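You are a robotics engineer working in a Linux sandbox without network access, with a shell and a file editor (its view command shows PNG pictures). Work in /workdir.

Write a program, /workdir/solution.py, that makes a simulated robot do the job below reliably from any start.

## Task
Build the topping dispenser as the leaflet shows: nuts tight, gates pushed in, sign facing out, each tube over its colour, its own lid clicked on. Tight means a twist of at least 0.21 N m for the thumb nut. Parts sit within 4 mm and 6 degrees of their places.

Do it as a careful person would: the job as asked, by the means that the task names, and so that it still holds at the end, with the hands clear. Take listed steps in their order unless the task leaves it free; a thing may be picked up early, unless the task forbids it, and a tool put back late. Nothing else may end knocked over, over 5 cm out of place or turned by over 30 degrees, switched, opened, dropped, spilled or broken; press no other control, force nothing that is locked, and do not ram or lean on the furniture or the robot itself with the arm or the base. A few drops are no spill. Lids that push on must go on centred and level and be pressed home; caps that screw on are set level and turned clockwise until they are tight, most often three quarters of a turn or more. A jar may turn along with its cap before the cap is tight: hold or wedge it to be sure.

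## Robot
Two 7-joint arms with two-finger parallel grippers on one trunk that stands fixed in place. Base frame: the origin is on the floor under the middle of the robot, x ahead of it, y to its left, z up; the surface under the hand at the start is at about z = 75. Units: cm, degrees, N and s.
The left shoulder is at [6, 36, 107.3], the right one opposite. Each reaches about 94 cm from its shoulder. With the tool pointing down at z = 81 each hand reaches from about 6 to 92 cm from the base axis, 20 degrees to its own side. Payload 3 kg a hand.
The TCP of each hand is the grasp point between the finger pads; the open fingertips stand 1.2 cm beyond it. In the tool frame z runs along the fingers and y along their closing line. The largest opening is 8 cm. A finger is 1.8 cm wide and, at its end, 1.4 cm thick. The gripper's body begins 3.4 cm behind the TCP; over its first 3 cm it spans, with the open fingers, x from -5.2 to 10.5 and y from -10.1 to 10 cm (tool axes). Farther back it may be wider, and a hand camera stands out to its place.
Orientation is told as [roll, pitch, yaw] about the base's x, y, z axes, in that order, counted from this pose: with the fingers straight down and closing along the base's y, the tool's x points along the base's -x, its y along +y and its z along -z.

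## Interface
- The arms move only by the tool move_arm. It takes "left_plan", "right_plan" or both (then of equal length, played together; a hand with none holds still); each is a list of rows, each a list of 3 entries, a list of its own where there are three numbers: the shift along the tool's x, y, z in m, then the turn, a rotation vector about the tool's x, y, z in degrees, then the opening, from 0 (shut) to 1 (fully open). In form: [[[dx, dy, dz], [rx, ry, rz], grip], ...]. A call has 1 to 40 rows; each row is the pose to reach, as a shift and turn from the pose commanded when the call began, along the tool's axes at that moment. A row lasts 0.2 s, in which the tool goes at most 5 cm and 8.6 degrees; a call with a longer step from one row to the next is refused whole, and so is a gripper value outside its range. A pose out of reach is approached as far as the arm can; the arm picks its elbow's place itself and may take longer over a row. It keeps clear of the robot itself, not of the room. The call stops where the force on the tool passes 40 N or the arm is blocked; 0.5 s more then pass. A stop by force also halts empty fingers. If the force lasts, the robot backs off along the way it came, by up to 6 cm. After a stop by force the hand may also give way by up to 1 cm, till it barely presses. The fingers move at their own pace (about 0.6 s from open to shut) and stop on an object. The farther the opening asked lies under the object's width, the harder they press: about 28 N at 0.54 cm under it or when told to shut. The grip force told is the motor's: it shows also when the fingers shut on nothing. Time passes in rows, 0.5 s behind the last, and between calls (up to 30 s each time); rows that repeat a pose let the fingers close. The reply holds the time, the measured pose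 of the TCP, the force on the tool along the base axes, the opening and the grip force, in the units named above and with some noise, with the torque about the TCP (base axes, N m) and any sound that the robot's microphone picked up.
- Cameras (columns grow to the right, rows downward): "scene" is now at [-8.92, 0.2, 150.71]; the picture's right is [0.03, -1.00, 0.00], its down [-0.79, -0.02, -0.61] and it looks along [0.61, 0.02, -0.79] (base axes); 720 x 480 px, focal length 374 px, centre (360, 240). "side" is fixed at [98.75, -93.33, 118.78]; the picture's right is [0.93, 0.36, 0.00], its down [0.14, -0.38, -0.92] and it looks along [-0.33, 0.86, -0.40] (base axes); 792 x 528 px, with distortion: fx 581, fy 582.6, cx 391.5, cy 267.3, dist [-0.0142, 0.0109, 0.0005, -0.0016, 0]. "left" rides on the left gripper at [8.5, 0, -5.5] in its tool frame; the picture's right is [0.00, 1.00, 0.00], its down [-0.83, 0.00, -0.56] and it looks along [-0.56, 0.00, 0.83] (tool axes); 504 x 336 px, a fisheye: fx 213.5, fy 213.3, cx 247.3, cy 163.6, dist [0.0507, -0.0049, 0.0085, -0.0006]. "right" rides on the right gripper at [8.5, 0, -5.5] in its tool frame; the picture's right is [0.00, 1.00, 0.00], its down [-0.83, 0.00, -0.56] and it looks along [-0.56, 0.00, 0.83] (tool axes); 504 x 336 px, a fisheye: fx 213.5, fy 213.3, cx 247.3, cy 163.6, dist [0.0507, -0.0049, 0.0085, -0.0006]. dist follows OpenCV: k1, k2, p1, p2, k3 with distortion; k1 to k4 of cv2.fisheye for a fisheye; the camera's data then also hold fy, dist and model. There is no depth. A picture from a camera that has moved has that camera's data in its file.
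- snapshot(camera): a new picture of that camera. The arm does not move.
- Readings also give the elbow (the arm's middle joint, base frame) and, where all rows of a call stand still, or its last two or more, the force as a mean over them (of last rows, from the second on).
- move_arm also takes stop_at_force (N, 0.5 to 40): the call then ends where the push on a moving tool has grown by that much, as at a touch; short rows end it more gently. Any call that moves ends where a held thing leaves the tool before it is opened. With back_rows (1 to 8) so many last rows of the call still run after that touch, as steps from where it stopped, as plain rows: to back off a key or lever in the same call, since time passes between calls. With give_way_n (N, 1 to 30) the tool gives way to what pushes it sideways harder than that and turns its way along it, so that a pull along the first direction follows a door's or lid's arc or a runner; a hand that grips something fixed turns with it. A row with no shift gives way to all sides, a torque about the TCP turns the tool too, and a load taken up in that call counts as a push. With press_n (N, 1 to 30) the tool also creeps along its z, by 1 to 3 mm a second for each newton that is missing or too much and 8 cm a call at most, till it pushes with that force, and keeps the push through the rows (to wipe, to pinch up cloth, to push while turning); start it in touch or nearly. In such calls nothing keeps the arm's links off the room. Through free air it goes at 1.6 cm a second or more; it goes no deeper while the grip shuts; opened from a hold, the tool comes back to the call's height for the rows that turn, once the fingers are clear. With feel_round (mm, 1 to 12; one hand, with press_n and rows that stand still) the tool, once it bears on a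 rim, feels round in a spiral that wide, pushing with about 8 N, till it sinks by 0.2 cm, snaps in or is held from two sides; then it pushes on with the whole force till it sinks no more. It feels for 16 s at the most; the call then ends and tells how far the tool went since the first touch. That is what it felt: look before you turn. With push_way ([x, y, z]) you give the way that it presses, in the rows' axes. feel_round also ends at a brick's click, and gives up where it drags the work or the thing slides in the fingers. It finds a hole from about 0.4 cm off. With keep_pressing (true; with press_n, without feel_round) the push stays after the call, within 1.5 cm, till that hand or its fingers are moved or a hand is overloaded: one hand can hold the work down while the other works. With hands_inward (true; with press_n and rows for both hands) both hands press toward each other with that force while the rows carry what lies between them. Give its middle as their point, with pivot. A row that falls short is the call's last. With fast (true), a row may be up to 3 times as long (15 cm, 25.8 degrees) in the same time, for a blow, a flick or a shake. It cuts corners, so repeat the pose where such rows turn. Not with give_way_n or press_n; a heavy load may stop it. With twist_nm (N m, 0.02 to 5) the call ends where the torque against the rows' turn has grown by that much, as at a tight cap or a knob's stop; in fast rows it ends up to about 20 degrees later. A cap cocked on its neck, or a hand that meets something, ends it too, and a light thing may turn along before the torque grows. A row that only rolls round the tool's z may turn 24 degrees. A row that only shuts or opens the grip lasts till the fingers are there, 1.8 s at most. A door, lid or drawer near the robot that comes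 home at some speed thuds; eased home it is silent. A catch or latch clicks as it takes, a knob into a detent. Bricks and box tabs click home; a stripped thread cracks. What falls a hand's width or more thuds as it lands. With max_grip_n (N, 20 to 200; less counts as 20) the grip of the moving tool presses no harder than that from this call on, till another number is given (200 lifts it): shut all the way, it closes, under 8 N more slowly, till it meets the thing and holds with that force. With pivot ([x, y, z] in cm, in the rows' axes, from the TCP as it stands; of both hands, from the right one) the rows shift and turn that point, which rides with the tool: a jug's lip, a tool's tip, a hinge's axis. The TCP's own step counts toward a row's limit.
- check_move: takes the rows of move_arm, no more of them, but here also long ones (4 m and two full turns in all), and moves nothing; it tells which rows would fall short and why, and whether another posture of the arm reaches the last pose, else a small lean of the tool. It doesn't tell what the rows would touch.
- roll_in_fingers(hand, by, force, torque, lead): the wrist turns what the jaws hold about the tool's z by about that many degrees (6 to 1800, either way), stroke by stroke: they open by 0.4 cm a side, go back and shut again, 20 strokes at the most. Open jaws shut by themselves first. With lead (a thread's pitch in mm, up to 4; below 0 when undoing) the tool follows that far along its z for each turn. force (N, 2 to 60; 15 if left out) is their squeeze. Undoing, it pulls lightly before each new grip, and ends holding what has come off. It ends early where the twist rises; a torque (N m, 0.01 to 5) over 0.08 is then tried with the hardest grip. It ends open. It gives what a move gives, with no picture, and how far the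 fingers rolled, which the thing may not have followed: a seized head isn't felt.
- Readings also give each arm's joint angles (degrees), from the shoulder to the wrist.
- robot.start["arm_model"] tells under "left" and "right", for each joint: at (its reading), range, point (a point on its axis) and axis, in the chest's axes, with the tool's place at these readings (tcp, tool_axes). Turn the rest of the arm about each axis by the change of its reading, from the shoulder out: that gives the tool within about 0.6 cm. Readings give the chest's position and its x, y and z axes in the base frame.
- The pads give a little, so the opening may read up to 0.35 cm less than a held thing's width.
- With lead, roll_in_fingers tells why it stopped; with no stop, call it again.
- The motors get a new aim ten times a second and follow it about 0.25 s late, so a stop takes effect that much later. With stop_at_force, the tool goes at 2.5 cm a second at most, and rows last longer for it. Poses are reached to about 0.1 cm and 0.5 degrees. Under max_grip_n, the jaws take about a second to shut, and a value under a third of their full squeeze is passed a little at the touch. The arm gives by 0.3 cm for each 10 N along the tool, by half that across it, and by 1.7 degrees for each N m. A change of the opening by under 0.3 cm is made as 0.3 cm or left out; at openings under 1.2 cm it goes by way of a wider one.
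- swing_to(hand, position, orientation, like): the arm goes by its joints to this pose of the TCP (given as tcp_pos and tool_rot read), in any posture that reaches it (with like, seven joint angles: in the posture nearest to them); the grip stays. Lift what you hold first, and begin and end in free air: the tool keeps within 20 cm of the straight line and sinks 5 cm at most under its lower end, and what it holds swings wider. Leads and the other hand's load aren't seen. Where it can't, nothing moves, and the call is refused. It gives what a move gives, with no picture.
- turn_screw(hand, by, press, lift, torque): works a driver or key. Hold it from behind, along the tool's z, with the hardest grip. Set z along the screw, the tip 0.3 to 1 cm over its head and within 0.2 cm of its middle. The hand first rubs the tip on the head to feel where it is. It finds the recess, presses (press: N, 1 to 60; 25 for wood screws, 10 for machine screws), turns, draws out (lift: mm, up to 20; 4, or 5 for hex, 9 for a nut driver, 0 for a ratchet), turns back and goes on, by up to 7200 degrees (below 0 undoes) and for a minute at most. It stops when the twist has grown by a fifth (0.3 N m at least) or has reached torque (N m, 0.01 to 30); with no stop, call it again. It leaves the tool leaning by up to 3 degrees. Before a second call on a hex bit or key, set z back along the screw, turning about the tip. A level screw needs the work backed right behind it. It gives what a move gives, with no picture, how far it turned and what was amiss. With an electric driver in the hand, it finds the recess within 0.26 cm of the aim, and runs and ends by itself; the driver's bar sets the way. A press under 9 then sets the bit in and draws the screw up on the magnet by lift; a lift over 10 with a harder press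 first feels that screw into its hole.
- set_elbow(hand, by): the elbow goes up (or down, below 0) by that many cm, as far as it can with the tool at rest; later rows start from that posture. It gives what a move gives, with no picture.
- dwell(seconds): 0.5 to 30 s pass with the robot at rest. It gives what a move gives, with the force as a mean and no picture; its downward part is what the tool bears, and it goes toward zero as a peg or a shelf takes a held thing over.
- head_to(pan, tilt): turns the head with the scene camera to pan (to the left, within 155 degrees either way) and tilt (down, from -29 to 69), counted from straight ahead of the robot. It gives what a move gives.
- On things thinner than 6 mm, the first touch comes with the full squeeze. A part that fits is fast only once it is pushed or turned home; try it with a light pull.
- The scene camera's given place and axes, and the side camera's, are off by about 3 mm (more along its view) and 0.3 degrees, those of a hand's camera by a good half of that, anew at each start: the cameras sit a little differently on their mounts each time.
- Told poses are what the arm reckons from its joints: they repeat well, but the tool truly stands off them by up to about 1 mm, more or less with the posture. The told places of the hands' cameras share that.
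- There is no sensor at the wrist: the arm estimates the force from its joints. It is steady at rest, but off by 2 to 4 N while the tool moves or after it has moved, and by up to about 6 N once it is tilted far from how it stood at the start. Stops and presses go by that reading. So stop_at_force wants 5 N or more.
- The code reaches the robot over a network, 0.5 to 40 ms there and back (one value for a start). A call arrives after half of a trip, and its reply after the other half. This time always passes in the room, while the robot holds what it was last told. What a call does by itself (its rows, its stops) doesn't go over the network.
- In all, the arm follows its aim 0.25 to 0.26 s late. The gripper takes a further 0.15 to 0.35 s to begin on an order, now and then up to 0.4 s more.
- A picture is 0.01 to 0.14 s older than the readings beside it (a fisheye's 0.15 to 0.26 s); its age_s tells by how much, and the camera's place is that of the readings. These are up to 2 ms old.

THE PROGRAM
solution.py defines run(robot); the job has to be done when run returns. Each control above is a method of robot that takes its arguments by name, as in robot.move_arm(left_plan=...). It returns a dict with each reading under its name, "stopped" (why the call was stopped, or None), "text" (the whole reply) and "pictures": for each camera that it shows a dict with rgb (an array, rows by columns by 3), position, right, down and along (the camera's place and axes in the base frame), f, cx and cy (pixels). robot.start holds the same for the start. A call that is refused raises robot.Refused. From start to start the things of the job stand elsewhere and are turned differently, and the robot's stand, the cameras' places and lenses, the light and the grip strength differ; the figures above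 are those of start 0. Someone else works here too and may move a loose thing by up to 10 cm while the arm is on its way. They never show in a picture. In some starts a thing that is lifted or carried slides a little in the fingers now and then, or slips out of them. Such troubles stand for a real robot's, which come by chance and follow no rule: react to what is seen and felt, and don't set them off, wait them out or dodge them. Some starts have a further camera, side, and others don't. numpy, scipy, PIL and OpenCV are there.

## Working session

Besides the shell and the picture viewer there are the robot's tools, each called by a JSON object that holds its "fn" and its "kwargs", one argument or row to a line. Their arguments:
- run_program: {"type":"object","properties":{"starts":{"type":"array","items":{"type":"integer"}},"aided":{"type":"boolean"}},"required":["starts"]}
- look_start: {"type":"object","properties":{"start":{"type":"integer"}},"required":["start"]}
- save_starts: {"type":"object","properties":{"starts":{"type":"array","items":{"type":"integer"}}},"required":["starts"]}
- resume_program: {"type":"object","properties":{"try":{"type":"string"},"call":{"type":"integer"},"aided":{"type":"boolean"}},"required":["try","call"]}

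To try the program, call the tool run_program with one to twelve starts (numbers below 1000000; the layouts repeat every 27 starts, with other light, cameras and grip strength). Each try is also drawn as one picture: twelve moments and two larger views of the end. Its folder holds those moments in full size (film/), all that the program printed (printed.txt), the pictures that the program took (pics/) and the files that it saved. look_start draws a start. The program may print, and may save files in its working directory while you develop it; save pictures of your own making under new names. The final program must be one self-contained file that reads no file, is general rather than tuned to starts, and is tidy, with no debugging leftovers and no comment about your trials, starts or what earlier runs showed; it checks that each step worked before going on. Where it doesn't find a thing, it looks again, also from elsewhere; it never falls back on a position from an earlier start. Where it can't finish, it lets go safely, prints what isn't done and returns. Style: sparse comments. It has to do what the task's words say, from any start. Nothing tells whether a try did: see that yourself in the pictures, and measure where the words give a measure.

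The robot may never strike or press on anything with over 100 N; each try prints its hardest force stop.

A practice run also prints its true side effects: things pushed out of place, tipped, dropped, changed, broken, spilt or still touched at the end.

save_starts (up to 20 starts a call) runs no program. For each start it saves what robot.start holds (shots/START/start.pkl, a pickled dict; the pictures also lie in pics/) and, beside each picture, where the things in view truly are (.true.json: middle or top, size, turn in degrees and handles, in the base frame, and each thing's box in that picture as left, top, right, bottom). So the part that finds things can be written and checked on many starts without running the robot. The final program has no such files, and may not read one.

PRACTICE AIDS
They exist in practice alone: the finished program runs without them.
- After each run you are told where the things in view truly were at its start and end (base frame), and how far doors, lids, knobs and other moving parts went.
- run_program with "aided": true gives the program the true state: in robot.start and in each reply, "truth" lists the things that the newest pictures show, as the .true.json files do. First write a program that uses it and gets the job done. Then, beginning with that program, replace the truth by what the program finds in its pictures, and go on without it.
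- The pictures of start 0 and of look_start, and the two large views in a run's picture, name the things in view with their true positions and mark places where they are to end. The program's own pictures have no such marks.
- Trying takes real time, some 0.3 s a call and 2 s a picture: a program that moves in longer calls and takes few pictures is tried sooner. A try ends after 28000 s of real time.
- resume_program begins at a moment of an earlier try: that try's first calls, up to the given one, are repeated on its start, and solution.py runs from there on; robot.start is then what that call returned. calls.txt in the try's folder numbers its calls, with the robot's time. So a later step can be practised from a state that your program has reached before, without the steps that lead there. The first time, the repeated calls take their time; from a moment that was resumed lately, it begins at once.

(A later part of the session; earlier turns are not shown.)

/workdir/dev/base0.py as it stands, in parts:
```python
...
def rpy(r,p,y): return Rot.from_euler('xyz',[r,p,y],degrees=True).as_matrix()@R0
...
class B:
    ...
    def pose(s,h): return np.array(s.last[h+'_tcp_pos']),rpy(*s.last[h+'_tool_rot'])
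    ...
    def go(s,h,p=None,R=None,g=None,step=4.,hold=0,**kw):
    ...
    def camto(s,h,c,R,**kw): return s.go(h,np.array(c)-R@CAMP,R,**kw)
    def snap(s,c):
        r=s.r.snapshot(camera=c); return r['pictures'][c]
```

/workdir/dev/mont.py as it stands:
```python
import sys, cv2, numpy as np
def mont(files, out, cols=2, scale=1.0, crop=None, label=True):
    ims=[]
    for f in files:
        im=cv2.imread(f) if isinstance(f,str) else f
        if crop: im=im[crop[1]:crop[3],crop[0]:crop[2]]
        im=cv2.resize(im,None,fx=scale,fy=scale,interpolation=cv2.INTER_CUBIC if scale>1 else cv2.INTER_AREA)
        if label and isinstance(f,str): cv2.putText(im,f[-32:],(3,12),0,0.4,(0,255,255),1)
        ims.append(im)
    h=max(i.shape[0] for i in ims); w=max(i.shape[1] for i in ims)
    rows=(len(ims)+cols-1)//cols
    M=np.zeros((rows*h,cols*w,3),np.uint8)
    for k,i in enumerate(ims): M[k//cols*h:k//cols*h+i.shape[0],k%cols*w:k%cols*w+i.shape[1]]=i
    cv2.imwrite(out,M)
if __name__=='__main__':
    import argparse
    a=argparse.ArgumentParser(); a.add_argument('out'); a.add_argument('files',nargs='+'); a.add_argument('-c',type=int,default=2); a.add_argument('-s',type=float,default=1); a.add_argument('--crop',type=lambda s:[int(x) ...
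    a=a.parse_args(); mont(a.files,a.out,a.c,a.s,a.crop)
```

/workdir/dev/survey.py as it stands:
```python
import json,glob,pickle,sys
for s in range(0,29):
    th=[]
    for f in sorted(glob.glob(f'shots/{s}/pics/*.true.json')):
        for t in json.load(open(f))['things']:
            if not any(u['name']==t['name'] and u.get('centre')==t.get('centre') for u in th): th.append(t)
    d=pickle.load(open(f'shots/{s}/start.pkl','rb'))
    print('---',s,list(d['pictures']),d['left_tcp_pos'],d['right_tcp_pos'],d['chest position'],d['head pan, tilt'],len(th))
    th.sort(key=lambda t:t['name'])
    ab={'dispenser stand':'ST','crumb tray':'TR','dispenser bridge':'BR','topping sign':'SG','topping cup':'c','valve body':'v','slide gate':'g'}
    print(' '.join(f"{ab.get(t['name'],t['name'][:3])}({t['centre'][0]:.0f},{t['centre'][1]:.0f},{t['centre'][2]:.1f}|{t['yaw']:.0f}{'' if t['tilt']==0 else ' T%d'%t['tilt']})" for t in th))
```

{"fn": "run_program", "kwargs": {
  "starts": [17],
  "aided": true
}}

```text
start 17: the program ran to its end; ended at 14 s after 16 calls; force stops 0; side effects: none; picture: runs/004_start17/film.png
truly, at the start (base frame, cm): dispenser stand middle [61.7, -4.7, 80.9], turned -95.0 degrees; crumb tray middle [42.8, 35.3, 75.8], turned 69.0 degrees; dispenser bridge middle [76.5, -1.7, 75.8], turned -85.0 degrees; topping sign middle [58.3, 28.9, 76.9], turned -117.0 degrees; topping cup middle [49.8, 16.7, 76.6], turned -92.0 degrees; valve body middle [34.5, -7.5, 77.7], turned 102.0 degrees; slide gate middle [49.5, -10.3, 76.3], turned -171.0 degrees; chocolate chip tube middle [66.0, -53.6, 79.6], turned -114.0 degrees; topping cup middle [89.3, 32.6, 76.6], turned -176.0 degrees; valve body middle [59.0, -42.2, 77.7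], turned -58.0 degrees; slide gate middle [41.5, -39.6, 76.3], turned 8.0 degrees; sprinkle tube middle [90.0, -41.4, 79.6], turned 146.0 degrees; topping cup middle [45.5, 1.1, 76.6], turned 58.0 degrees; valve body middle [74.0, -53.0, 77.7], turned -92.0 degrees; slide gate middle [50.6, -46.3, 76.3], turned 103.0 degrees; pistachio tube middle [51.9, -26.9, 79.6], turned 25.0 degrees
truly, at the end (base frame, cm): dispenser stand middle [61.7, -4.7, 80.9], turned -95.0 degrees; crumb tray middle [42.8, 35.3, 75.8], turned 69.0 degrees; dispenser bridge middle [76.5, -1.7, 75.8], turned -85.0 degrees; topping sign middle [58.3, 28.9, 76.9], turned -117.0 degrees; topping cup middle [49.8, 16.7, 76.6], turned -92.0 degrees; valve body middle [34.5, -7.5, 77.7], turned 102.0 degrees; slide gate middle [49.5, -10.3, 76.3], turned -171.0 degrees; chocolate chip tube middle [66.0, -53.6, 79.6], turned -114.0 degrees; topping cup middle [89.3, 32.6, 76.6], turned -176.0 degrees; valve body middle [59.0, -42.2, 77.7], turned -58.0 degrees; slide gate middle [41.5, -39.6, 76.3], turned 8.0 degrees; sprinkle tube middle [90.0, -41.4, 79.6], turned 146.0 degrees; topping cup middle [45.5, 1.1, 76.6], turned 58.0 degrees; valve body middle [74.0, -53.0, 77.7], turned -92.0 degrees; slide gate middle [50.6, -46.3, 76.3], turned 103.0 degrees; pistachio tube middle [51.9, -26.9, 79.6], turned 25.0 degrees
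.3], 'size': [2.8, 6.4, 2.6], 'yaw': 103.0, 'tilt': 0, 'foot_top_z': [75.0, 77.6]}, {'name': 'pistachio tube', 'centre': [51.9, -26.9, 79.6], 'size': [5.0, 5.0, 9.2], 'yaw': 25.0, 'tilt': 0, 'foot_top_z': [75.0, 84.2]}], 'pictures': {}}
{'stopped': None, 'text': 'every row is in reach', 'every row is in reach': '', 'truth': [{'name': 'dispenser stand', 'centre': [61.7, -4.7, 80.9], 'size': [31.6, 12.2, 11.8], 'yaw': -95.0, 'tilt': 0, 'foot_top_z': [75.0, 86.8]}, {'name': 'crumb tray', 'centre': [42.8, 35.3, 75.8], 'size': [23.2, 7.6, 1.7], 'yaw': 69.0, 'tilt': 0, 'foot_top_z': [75.0, 76.7]}, {'name': 'dispenser bridge', 'centre': [76.5, -1.7, 75.8], 'size': [31.4, 5.6, 1.6], 'yaw': -85.0, 'tilt': 0, 'foot_top_z': [75.0, 76.6]}, {'name': 'topping sign', 'centre': [58.3, 28.9, 76.9], 'size': [18.0, 0.4, 2.6], 'yaw': -117.0, 'tilt': 0, 'foot_top_z': [75.6, 78.2]}, {'name': 'topping cup', 'centre': [49.8, 16.7, 76.6], 'size': [4.9, 4.9, 3.2], 'yaw': -92.0, 'tilt': 0, 'foot_top_z': [75.0, 78.2]}, {'name': 'valve body', 'centre': [34.5, -7.5, 77.7], 'size': [4.8, 5.0, 5.5], 'yaw': 102.0, 'tilt': 0, 'foot_top_z': [75.0, 80.5]}, {'name': 'slide gate', 'centre': [49.5, -10.3, 76.3], 'size': [2.8, 6.4, 2.6], 'yaw': -171.0, 'tilt': 0, 'foot_top_z': [75.0, 77.6]}, {'name': 'chocolate chip tube', 'centre': [66.0, -53.6, 79.6], 'size': [5.0, 5.0, 9.2], 'yaw': -114.0, 'tilt': 0, 'foot_top_z': [75.0, 84.2]}, {'name': 'topping cup', 'centre': [89.3, 32.6, 76.6], 'size': [4.9, 4.9, 3.2], 'yaw': -176.0, 'tilt': 0, 'foot_top_z': [75.0, 78.2]}, {'name': 'valve body', 'centre': [59.0, -42.2, 77.7], 'size': [4.8, 5.0, 5.5], 'yaw': -58.0, 'tilt': 0, 'foot_top_z': [75.0, 80.5]}, {'name': 'slide gate', 'centre': [41.5, -39.6, 76.3], 'size': [2.8, 6.4, 2.6], 'yaw': 8.0, 'tilt': 0, 'foot_top_z': [75.0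, 77.6]}, {'name': 'sprinkle tube', 'centre': [90.0, -41.4, 79.6], 'size': [5.0, 5.0, 9.2], 'yaw': 146.0, 'tilt': 0, 'foot_top_z': [75.0, 84.2]}, {'name': 'topping cup', 'centre': [45.5, 1.1, 76.6], 'size': [4.9, 4.9, 3.2], 'yaw': 58.0, 'tilt': 0, 'foot_top_z': [75.0, 78.2]}, {'name': 'valve body', 'centre': [74.0, -53.0, 77.7], 'size': [4.8, 5.0, 5.5], 'yaw': -92.0, 'tilt': 0, 'foot_top_z': [75.0, 80.5]}, {'name': 'slide gate', 'centre': [50.6, -46.3, 76.3], 'size': [2.8, 6.4, 2.6], 'yaw': 103.0, 'tilt': 0, 'foot_top_z': [75.0, 77.6]}, {'name': 'pistachio tube', 'centre': [51.9, -26.9, 79.6], 'size': [5.0, 5.0, 9.2], 'yaw': 25.0, 'tilt': 0, 'foot_top_z': [75.0, 84.2]}], 'pictures': {}}
```

View /workdir/runs/003_start17/pics/000_scene.png

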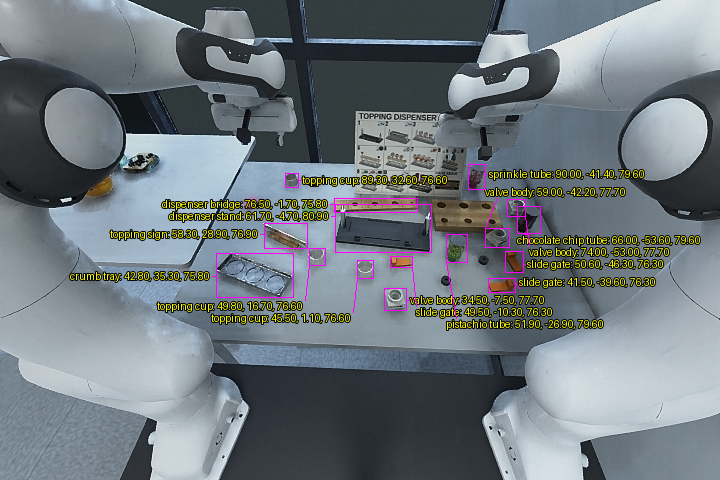

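```bash
cd /workdir && ls runs/004_start17 runs/004_start17/*/ && cut -c1-400 runs/004_start17/printed.txt; cat runs/004_start17/calls.txt | cut -c1-200
```

```text
runs/004_start17:
calls.txt
film
film.png
pics
printed.txt
solution.py

runs/004_start17/film/:
00_0s.png
01_0s.png
02_5s.png
03_5s.png
04_5s.png
05_13s.png
06_13s.png
07_14s.png
08_14s.png
09_14s.png
10_14s.png
11_14s.png

runs/004_start17/pics/:
000_left.json
000_left.png
000_right.json
000_right.png
000_scene.json
000_scene.png
000_side.json
000_side.png
003_right.json
003_right.png
006_right.json
006_right.png
008_right.json
008_right.png
010_right.json
010_right.png
015_scene.json
015_scene.png
['Refused', 'start']
 t 1.8 [49.94, 45.08, 111.96] [-0.1, -0.1, 0.0] F [-0.3, -1.0, -0.9] T [0.09, 0.01, 0.1] gap 8.0 0.2 stop None pics []
clock: 1.8
left_tcp_pos: [49.94, 45.08, 111.96]
left_tool_rot: [-0.1, -0.1, 0.0]
left_contact_force: [-0.3, -1.0, -0.9]
left_ft_torque: [0.09, 0.01, 0.1]
left_finger_gap: 8.0
left_grasp_force: 0.2
left_joint angles: [-5.0, -19.3, -6.0, 131.9, -2.0, 67.2, -10.0]
left_elbow: [3.2, 36.61, 139.8]
right_tcp_pos: [63.03, -26.46, 106.22]
right_tool_rot: [0.1, 0.1, -0.1]
right_contact_force: [0.1, 0.7, -0.2]
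right_ft_torque: [-0.01, -0.02, 0.05]
right_finger_gap: 8.0
right_grasp_force: 0.1
right_joint angles: [4.6, 5.7, 5.0, 112.7, -0.5, 61.7, 9.9]
right_elbow: [17.2, -34.4, 137.9]
left joints allow a turn about the tool's z of: [250.0, -130.0]
chest position: [0.02, 0.0, 107.3]
chest axes: [[1.0, 0.0, -0.0002], [0.0, 1.0, 0.0], [0.0002, 0.0, 1.0]]
head pan, tilt: [2.8, 48.5] dict_keys(['stopped', 'text', 'clock', 'left_tcp_pos', 'left_tool_rot', 'left_contact_force', 'left_ft_torque', 'left_finger_gap', 'left_grasp_force', 'left_joint angles', 'left_elbow', 'right_tcp_pos', 'right_tool_rot', 'right_contact_force', 'right_ft_torque', 'right_finger_gap', 'right_grasp_force', 'right_joint angles', 'right_elbow', "left joints allow a turn about
 t 4.1 [76.04, -14.04, 106.68] [0.1, -25.0, -0.2] F [0.1, 0.0, 1.2] T [0.07, 0.14, 0.05] gap 8.0 0.0 stop None pics []
2.775782585144043
 t 5.5 [82.97, -2.05, 101.69] [-0.1, -25.1, 0.2] F [0.7, 0.2, 0.3] T [-0.11, 0.1, 0.11] gap 8.0 0.0 stop None pics []
 t 6.7 [83.02, -13.79, 101.51] [0.0, -25.2, 0.3] F [1.5, 0.4, 0.2] T [0.06, 0.16, 0.01] gap 8.0 0.0 stop None pics []
 t 8.1 [82.93, -26.08, 101.64] [-0.1, -24.7, -0.1] F [0.5, 0.3, 0.9] T [0.1, 0.13, 0.01] gap 8.0 0.0 stop None pics []
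 t 10.2 [70.06, -25.93, 108.53] [-0.1, -25.0, -0.1] F [1.9, 0.2, 1.0] T [0.03, 0.23, 0.08] gap 8.0 0.1 stop None pics []
 t 12.7 [45.27, -54.02, 111.68] [-0.5, 0.5, 1.9] F [11.3, 25.6, -5.3] T [-0.46, 0.32, 0.94] gap 8.0 0.1 stop None pics []
clock: 13.9
left_tcp_pos: [50.01, 45.08, 111.95]
left_tool_rot: [0.0, 0.0, 0.0]
left_contact_force: [-0.1, 0.5, -0.4]
left_ft_torque: [-0.03, 0.1, 0.13]
left_finger_gap: 8.0
left_grasp_force: 0.0
left_joint angles: [-5.0, -19.2, -5.9, 131.7, -2.1, 67.3, -9.8]
left_elbow: [3.3, 36.61, 139.79]
right_tcp_pos: [45.25, -54.04, 111.63]
right_tool_rot: [-0.8, 0.7, 1.9]
right_contact_force: [9.9, 24.5, -4.9]
right_ft_torque: [-0.45, 0.25, 1.05]
right_finger_gap: 8.0
right_grasp_force: 0.0
right_joint angles: [-12.2, -22.2, -10.9, 134.7, -5.5, 67.6, -22.2]
right_elbow: [1.32, -36.59, 139.6]
chest position: [0.04, 0.07, 107.3]
chest axes: [[1.0, 0.0, -0.0004], [0.0, 1.0, -0.0008], [0.0004, 0.0008, 1.0]]
head pan, tilt: [-7.8, 35.1] []
{'stopped': None, 'text': 'right hand would fall short: row 1 (row 1: the arm is stretched; short by 25.3 cm and 0.0 degrees; no clear posture reaches the last pose from here)', 'right hand would fall short': 'row 1 (row 1: the arm is stretched; short by 25.3 cm and 0.0 degrees; no clear posture reaches the last pose from here)', 'truth': [{'name': 'dispenser stand', 'centre': [61.7, -4.7, 80.9], 
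{'stopped': None, 'text': 'every row is in reach', 'every row is in reach': '', 'truth': [{'name': 'dispenser stand', 'centre': [61.7, -4.7, 80.9], 'size': [31.6, 12.2, 11.8], 'yaw': -95.0, 'tilt': 0, 'foot_top_z': [75.0, 86.8]}, {'name': 'crumb tray', 'centre': [42.8, 35.3, 75.8], 'size': [23.2, 7.6, 1.7], 'yaw': 69.0, 'tilt': 0, 'foot_top_z': [75.0, 76.7]}, {'name': 'dispenser bridge', 'centre':
{'stopped': None, 'text': 'every row is in reach', 'every row is in reach': '', 'truth': [{'name': 'dispenser stand', 'centre': [61.7, -4.7, 80.9], 'size': [31.6, 12.2, 11.8], 'yaw': -95.0, 'tilt': 0, 'foot_top_z': [75.0, 86.8]}, {'name': 'crumb tray', 'centre': [42.8, 35.3, 75.8], 'size': [23.2, 7.6, 1.7], 'yaw': 69.0, 'tilt': 0, 'foot_top_z': [75.0, 76.7]}, {'name': 'dispenser bridge', 'centre':
1 1.8 s move_arm
2 4.1 s move_arm
3 4.1 s snapshot
4 5.5 s move_arm
5 5.5 s snapshot
6 6.7 s move_arm
7 6.7 s snapshot
8 8.1 s move_arm
9 8.1 s snapshot
10 10.2 s move_arm
11 12.7 s move_arm
12 13.9 s head_to
13 14.0 s snapshot
14 14.0 s check_move
15 14.0 s check_move
16 14.1 s check_move
```

```bash
cd /workdir && cat > dev/cam.py <<'E'
import numpy as np, cv2, json
def load(f):
    f=f.replace('.png','').replace('.json','')
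    p=json.load(open(f+'.json'))
    for k in('position','right','down','along'): p[k]=np.array(p[k])
    p['rgb']=cv2.imread(f+'.png')[...,::-1].copy(); return p
def proj(p,P):
    P=np.asarray(P,float)-p['position']; x,y,z=P@p['right'],P@p['down'],P@p['along']
    fy=p.get('fy',p['f'])
    if p.get('model')=='fisheye':
        r=np.hypot(x,y)+1e-12; t=np.arctan2(r,z); k=p['dist']; td=t*(1+k[0]*t**2+k[1]*t**4+k[2]*t**6+k[3]*t**8)
        return np.stack([p['f']*td*x/r+p['cx'],fy*td*y/r+p['cy']],-1)
    x=x/z;y=y/z
    if p.get('model')=='radial':
        k1,k2,p1,p2,k3=p['dist']; r2=x*x+y*y; m=1+k1*r2+k2*r2**2+k3*r2**3
        x,y=x*m+2*p1*x*y+p2*(r2+2*x*x),y*m+p1*(r2+2*y*y)+2*p2*x*y
    return np.stack([p['f']*x+p['cx'],fy*y+p['cy']],-1)
def ray(p,uv):
    uv=np.asarray(uv,float); x=(uv[...,0]-p['cx'])/p['f']; y=(uv[...,1]-p['cy'])/p.get('fy',p['f'])
    if p.get('model')=='fisheye':
        td=np.hypot(x,y)+1e-12; t=td.copy(); k=p['dist']
        for _ in range(20): t=t-(t*(1+k[0]*t**2+k[1]*t**4+k[2]*t**6+k[3]*t**8)-td)/(1+3*k[0]*t**2+5*k[1]*t**4+7*k[2]*t**6+9*k[3]*t**8)
        d=np.stack([np.sin(t)*x/td,np.sin(t)*y/td,np.cos(t)],-1)
    else:
        d=np.stack([x,y,np.ones_like(x)],-1); d/=np.linalg.norm(d,axis=-1,keepdims=True)
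    return d@np.array([p['right'],p['down'],p['along']])
def onz(p,uv,z):
    d=ray(p,uv); return p['position']+d*((z-p['position'][2])/d[...,2])[...,None]
def plane(p,o,ex,ey,w,h,s):
    a,b=np.meshgrid(np.arange(-w/2,w/2,1/s),np.arange(h/2,-h/2,-1/s))
    uv=proj(p,np.array(o)+a[...,None]*np.array(ex)+b[...,None]*np.array(ey)).astype('f4')
    return cv2.remap(p['rgb'][...,::-1].copy(),uv[...,0],uv[...,1],cv2.INTER_CUBIC)
E
python3 - <<'E'
import sys; sys.path.insert(0,'dev')
from cam import *; from mont import mont
ims=[]
for n,y in (('006',-2),('008',-14),('010',-26)):
    p=load(f'runs/004_start17/pics/{n}_right')
    ims.append(plane(p,[91,y,86],[0,-1,0],[np.cos(1.0),0,np.sin(1.0)],20,32,32))
mont(ims,'view/a.png',3)
E
```

```text
(no output)
```

View /workdir/view/a.png

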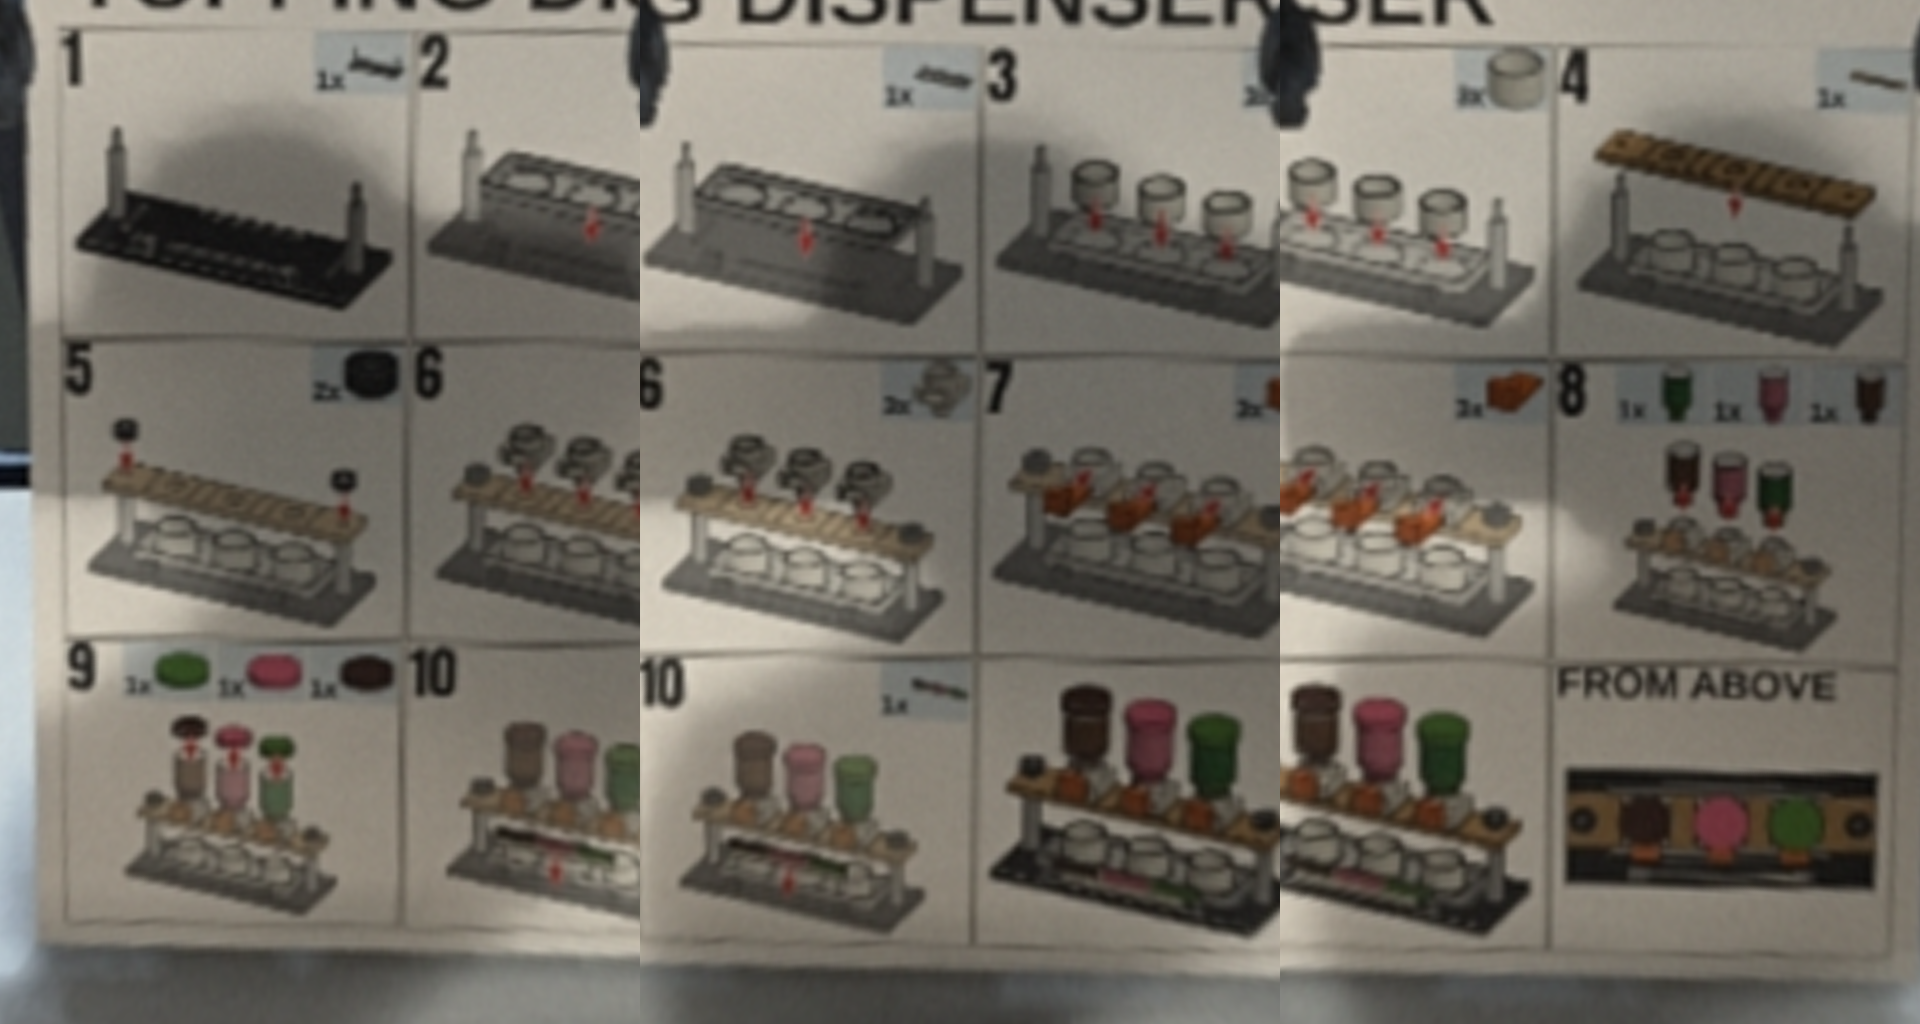

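View /workdir/runs/004_start17/film.png

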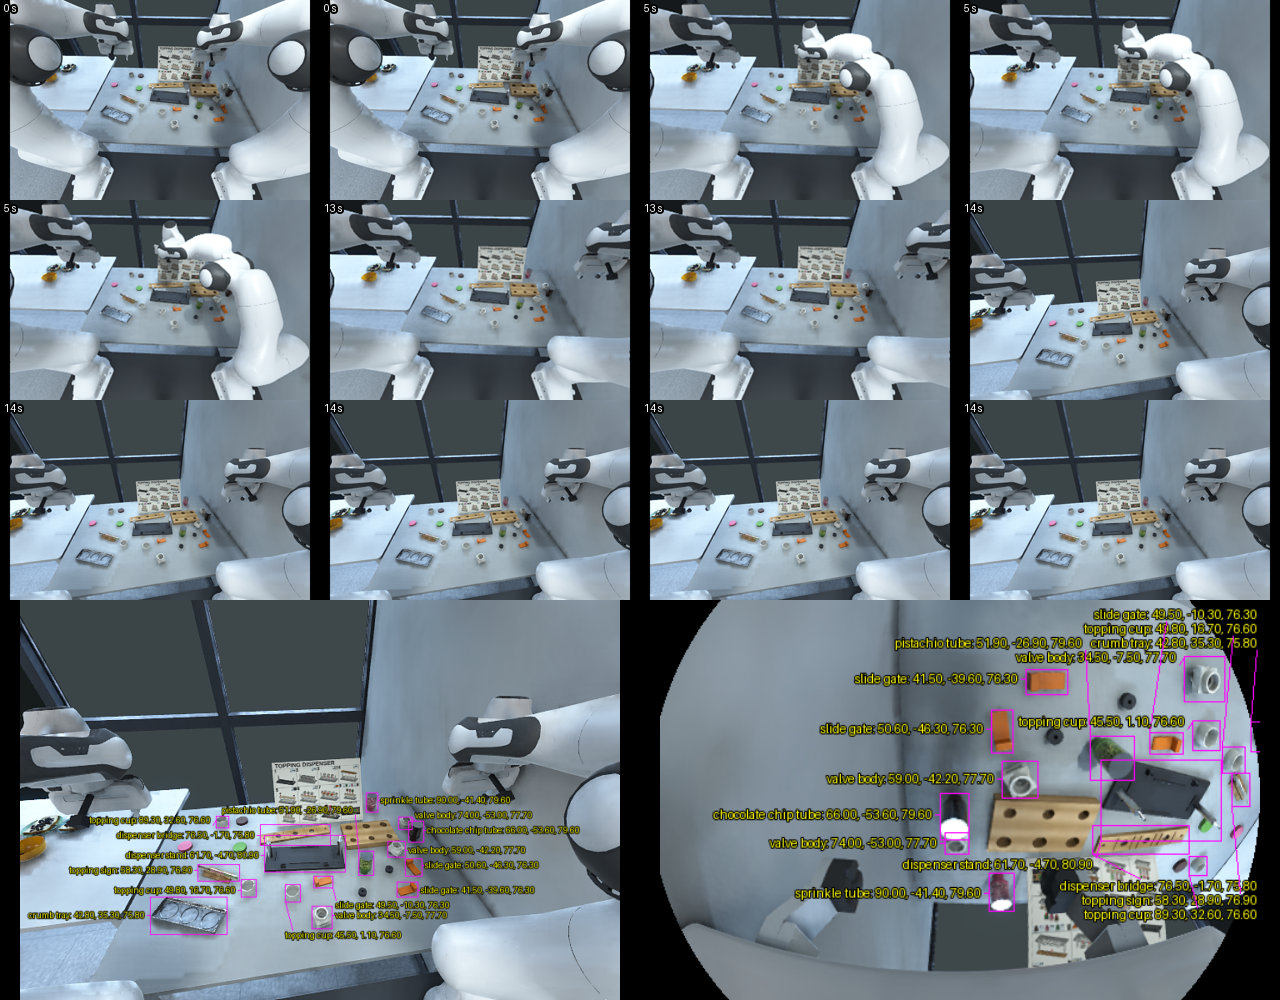

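```bash
cd /workdir
cat >> dev/base0.py <<'E'
    def look(s,h,t,dist,yaw,view=30,pitch=0,step=4):
        R=Rot.from_euler('z',yaw,degrees=True).as_matrix()@rpy(0,-pitch,0)
        v=np.radians(view); d=R@np.array([-np.sin(v),0,np.cos(v)])
        s.camto(h,np.array(t)-d*dist,R,hold=2,step=step); return s.snap(h)
    def up(s,h,z=98): p,R=s.pose(h); s.go(h,[p[0],p[1],z])
def Rz(a): return Rot.from_euler('z',a,degrees=True).as_matrix()
E
cat dev/base0.py > solution.py; cat >> solution.py <<'E'
def run(robot):
    b=B(robot)
    b.show=lambda *a:None
    b.go('left',[50,45,112])
    S=lambda x,y,z:np.array([61.7,-4.7,75])+Rz(-95)@[x,y,z]
    h='right'
    b.look(h,S(0,0,1),22,-5,10)
    b.look(h,S(10,0,1),19,-5,10)
    b.look(h,S(-10,0,1),19,-5,10)
    b.look(h,S(0,0,1),19,85,10)
    b.look(h,S(0,0,1),19,-5,10)
    b.look(h,S(0,-3,1),9,-5,15)
    b.up(h)
    b.look(h,S(13.5,0,9),14,-5,15,45)
    b.look(h,S(0,0,5),24,-5,15,45)
    b.up(h)
    for t in ([34.5,-7.5,78],[49.5,-10.3,76],[45.5,1.1,77]):
        for yaw,view,pitch,d in ((12,5,0,11),(12,15,45,12),(102,15,45,12),(57,25,15,12)):
            b.look(h,t,d+12,yaw,view,pitch) if False else None
            p,R=b.pose(h); R=Rz(yaw)@rpy(0,-pitch,0)
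            b.camto(h,[t[0]-5,t[1]-5,104],R)
            b.look(h,t,d+(4 if t[2]<78 else 0),yaw,view,pitch); b.up(h)
    for yaw,view,pitch,d in ((0,5,0,14),(0,15,50,15)):
        b.camto(h,[46,-27,104],Rz(yaw)@rpy(0,-pitch,0))
        b.look(h,[51.9,-26.9,80],d,yaw,view,pitch); b.up(h)
    b.go(h,[45,-40,105],rpy(0,0,0))
    h='left'
    for t,ys in (([42.8,35.3,76],((-21,5,0,15),(-21,20,30,15),(-111,20,25,16))),([58.3,28.9,77],((-27,5,0,13),(-27,20,40,14),(-117,20,35,16),(153,20,30,14))),([76,41,76],((0,5,0,10),(0,20,40,13)))):
        for yaw,view,pitch,d in ys:
            R=Rz(yaw)@rpy(0,-pitch,0)
            b.camto(h,[t[0],t[1],104],R)
            b.look(h,t,d,yaw,view,pitch); b.up(h)
            if yaw==153: b.go(h,None,rpy(0,0,-100))
    b.go(h,[70,10,104],rpy(0,0,-85))
    b.look(h,[76.5,6,76],19,-85,10)
    b.look(h,[76.5,-2,76],19,-85,10)
    b.up(h,104)
    b.go(h,[55,25,110],rpy(0,0,0))
    b.go('right',[55,-12,115],rpy(0,0,0))
    b.look(h,[53,-12,121],28,-90,15,75)
    b.go('right',None,rpy(0,0,90),hold=2); b.snap(h); b.snap('right')
    b.go('right',None,None,0,hold=6); b.snap(h); b.snap('right');b.snap('scene')
E
```

```text
(no output)
```

{"fn": "run_program", "kwargs": {
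  "starts": [17]
}}

```text
start 17: the program ran to its end; ended at 149 s after 130 calls; force stops 1, the hardest at 82 N; side effects: none; picture: runs/005_start17/film.png
truly, at the start (base frame, cm): dispenser stand middle [61.7, -4.7, 80.9], turned -95.0 degrees; crumb tray middle [42.8, 35.3, 75.8], turned 69.0 degrees; dispenser bridge middle [76.5, -1.7, 75.8], turned -85.0 degrees; topping sign middle [58.3, 28.9, 76.9], turned -117.0 degrees; topping cup middle [49.8, 16.7, 76.6], turned -92.0 degrees; valve body middle [34.5, -7.5, 77.7], turned 102.0 degrees; slide gate middle [49.5, -10.3, 76.3], turned -171.0 degrees; chocolate chip tube middle [66.0, -53.6, 79.6], turned -114.0 degrees; topping cup middle [89.3, 32.6, 76.6], turned -176.0 degrees; valve body middle [59.0, -42.2, 77.7], turned -58.0 degrees; slide gate middle [41.5, -39.6, 76.3], turned 8.0 degrees; sprinkle tube middle [90.0, -41.4, 79.6], turned 146.0 degrees; topping cup middle [45.5, 1.1, 76.6], turned 58.0 degrees; valve body middle [74.0, -53.0, 77.7], turned -92.0 degrees; slide gate middle [50.6, -46.3, 76.3], turned 103.0 degrees; pistachio tube middle [51.9, -26.9, 79.6], turned 25.0 degrees
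truly, at the end (base frame, cm): dispenser stand middle [61.7, -4.7, 80.9], turned -95.0 degrees; crumb tray middle [42.8, 35.3, 75.8], turned 69.0 degrees; dispenser bridge middle [76.5, -1.7, 75.8], turned -85.0 degrees; topping sign middle [58.3, 28.9, 76.9], turned -117.0 degrees; topping cup middle [49.8, 16.7, 76.6], turned -92.0 degrees; valve body middle [34.5, -7.5, 77.7], turned 102.0 degrees; slide gate middle [49.5, -10.3, 76.3], turned -171.0 degrees; chocolate chip tube middle [66.0, -53.6, 79.6], turned -114.0 degrees; topping cup middle [89.3, 32.6, 76.6], turned -176.0 degrees; valve body middle [59.0, -42.2, 77.7], turned -58.0 degrees; slide gate middle [41.5, -39.6, 76.3], turned 8.0 degrees; sprinkle tube middle [90.0, -41.4, 79.6], turned 146.0 degrees; topping cup middle [45.5, 1.1, 76.6], turned 58.0 degrees; valve body middle [74.0, -53.0, 77.7], turned -92.0 degrees; slide gate middle [50.6, -46.3, 76.3], turned 103.0 degrees; pistachio tube middle [52.2, -27.4, 79.6], turned 25.0 degrees
```

```bash
cd /workdir; grep -v "move_arm$" runs/005_start17/calls.txt | grep -v "snapshot$"; ls runs/005_start17/pics/*.png | xargs -n1 basename | tr '\n' ' '; F=($(ls runs/005_start17/pics/*.png | tail -n +5)); python3 dev/mont.py view/a.png ${F[@]:0:12} -c 3 -s 1.25; python3 dev/mont.py view/b.png ${F[@]:12:12} -c 3 -s 1.25;  python3 dev/mont.py view/c.png ${F[@]:24:15} -c 3 -s 1.0
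```

```text
000_left.png 000_right.png 000_scene.png 000_side.png 003_right.png 006_right.png 008_right.png 011_right.png 013_right.png 015_right.png 019_right.png 022_right.png 026_right.png 031_right.png 036_right.png 041_right.png 045_right.png 050_right.png 055_right.png 060_right.png 065_right.png 070_right.png 075_right.png 080_right.png 084_right.png 090_right.png 096_left.png 100_left.png 105_left.png 109_left.png 114_left.png 119_left.png 123_left.png 128_left.png 133_left.png 137_left.png 140_left.png 145_left.png 148_left.png 149_right.png 151_left.png 152_right.png 153_scene.png 
```

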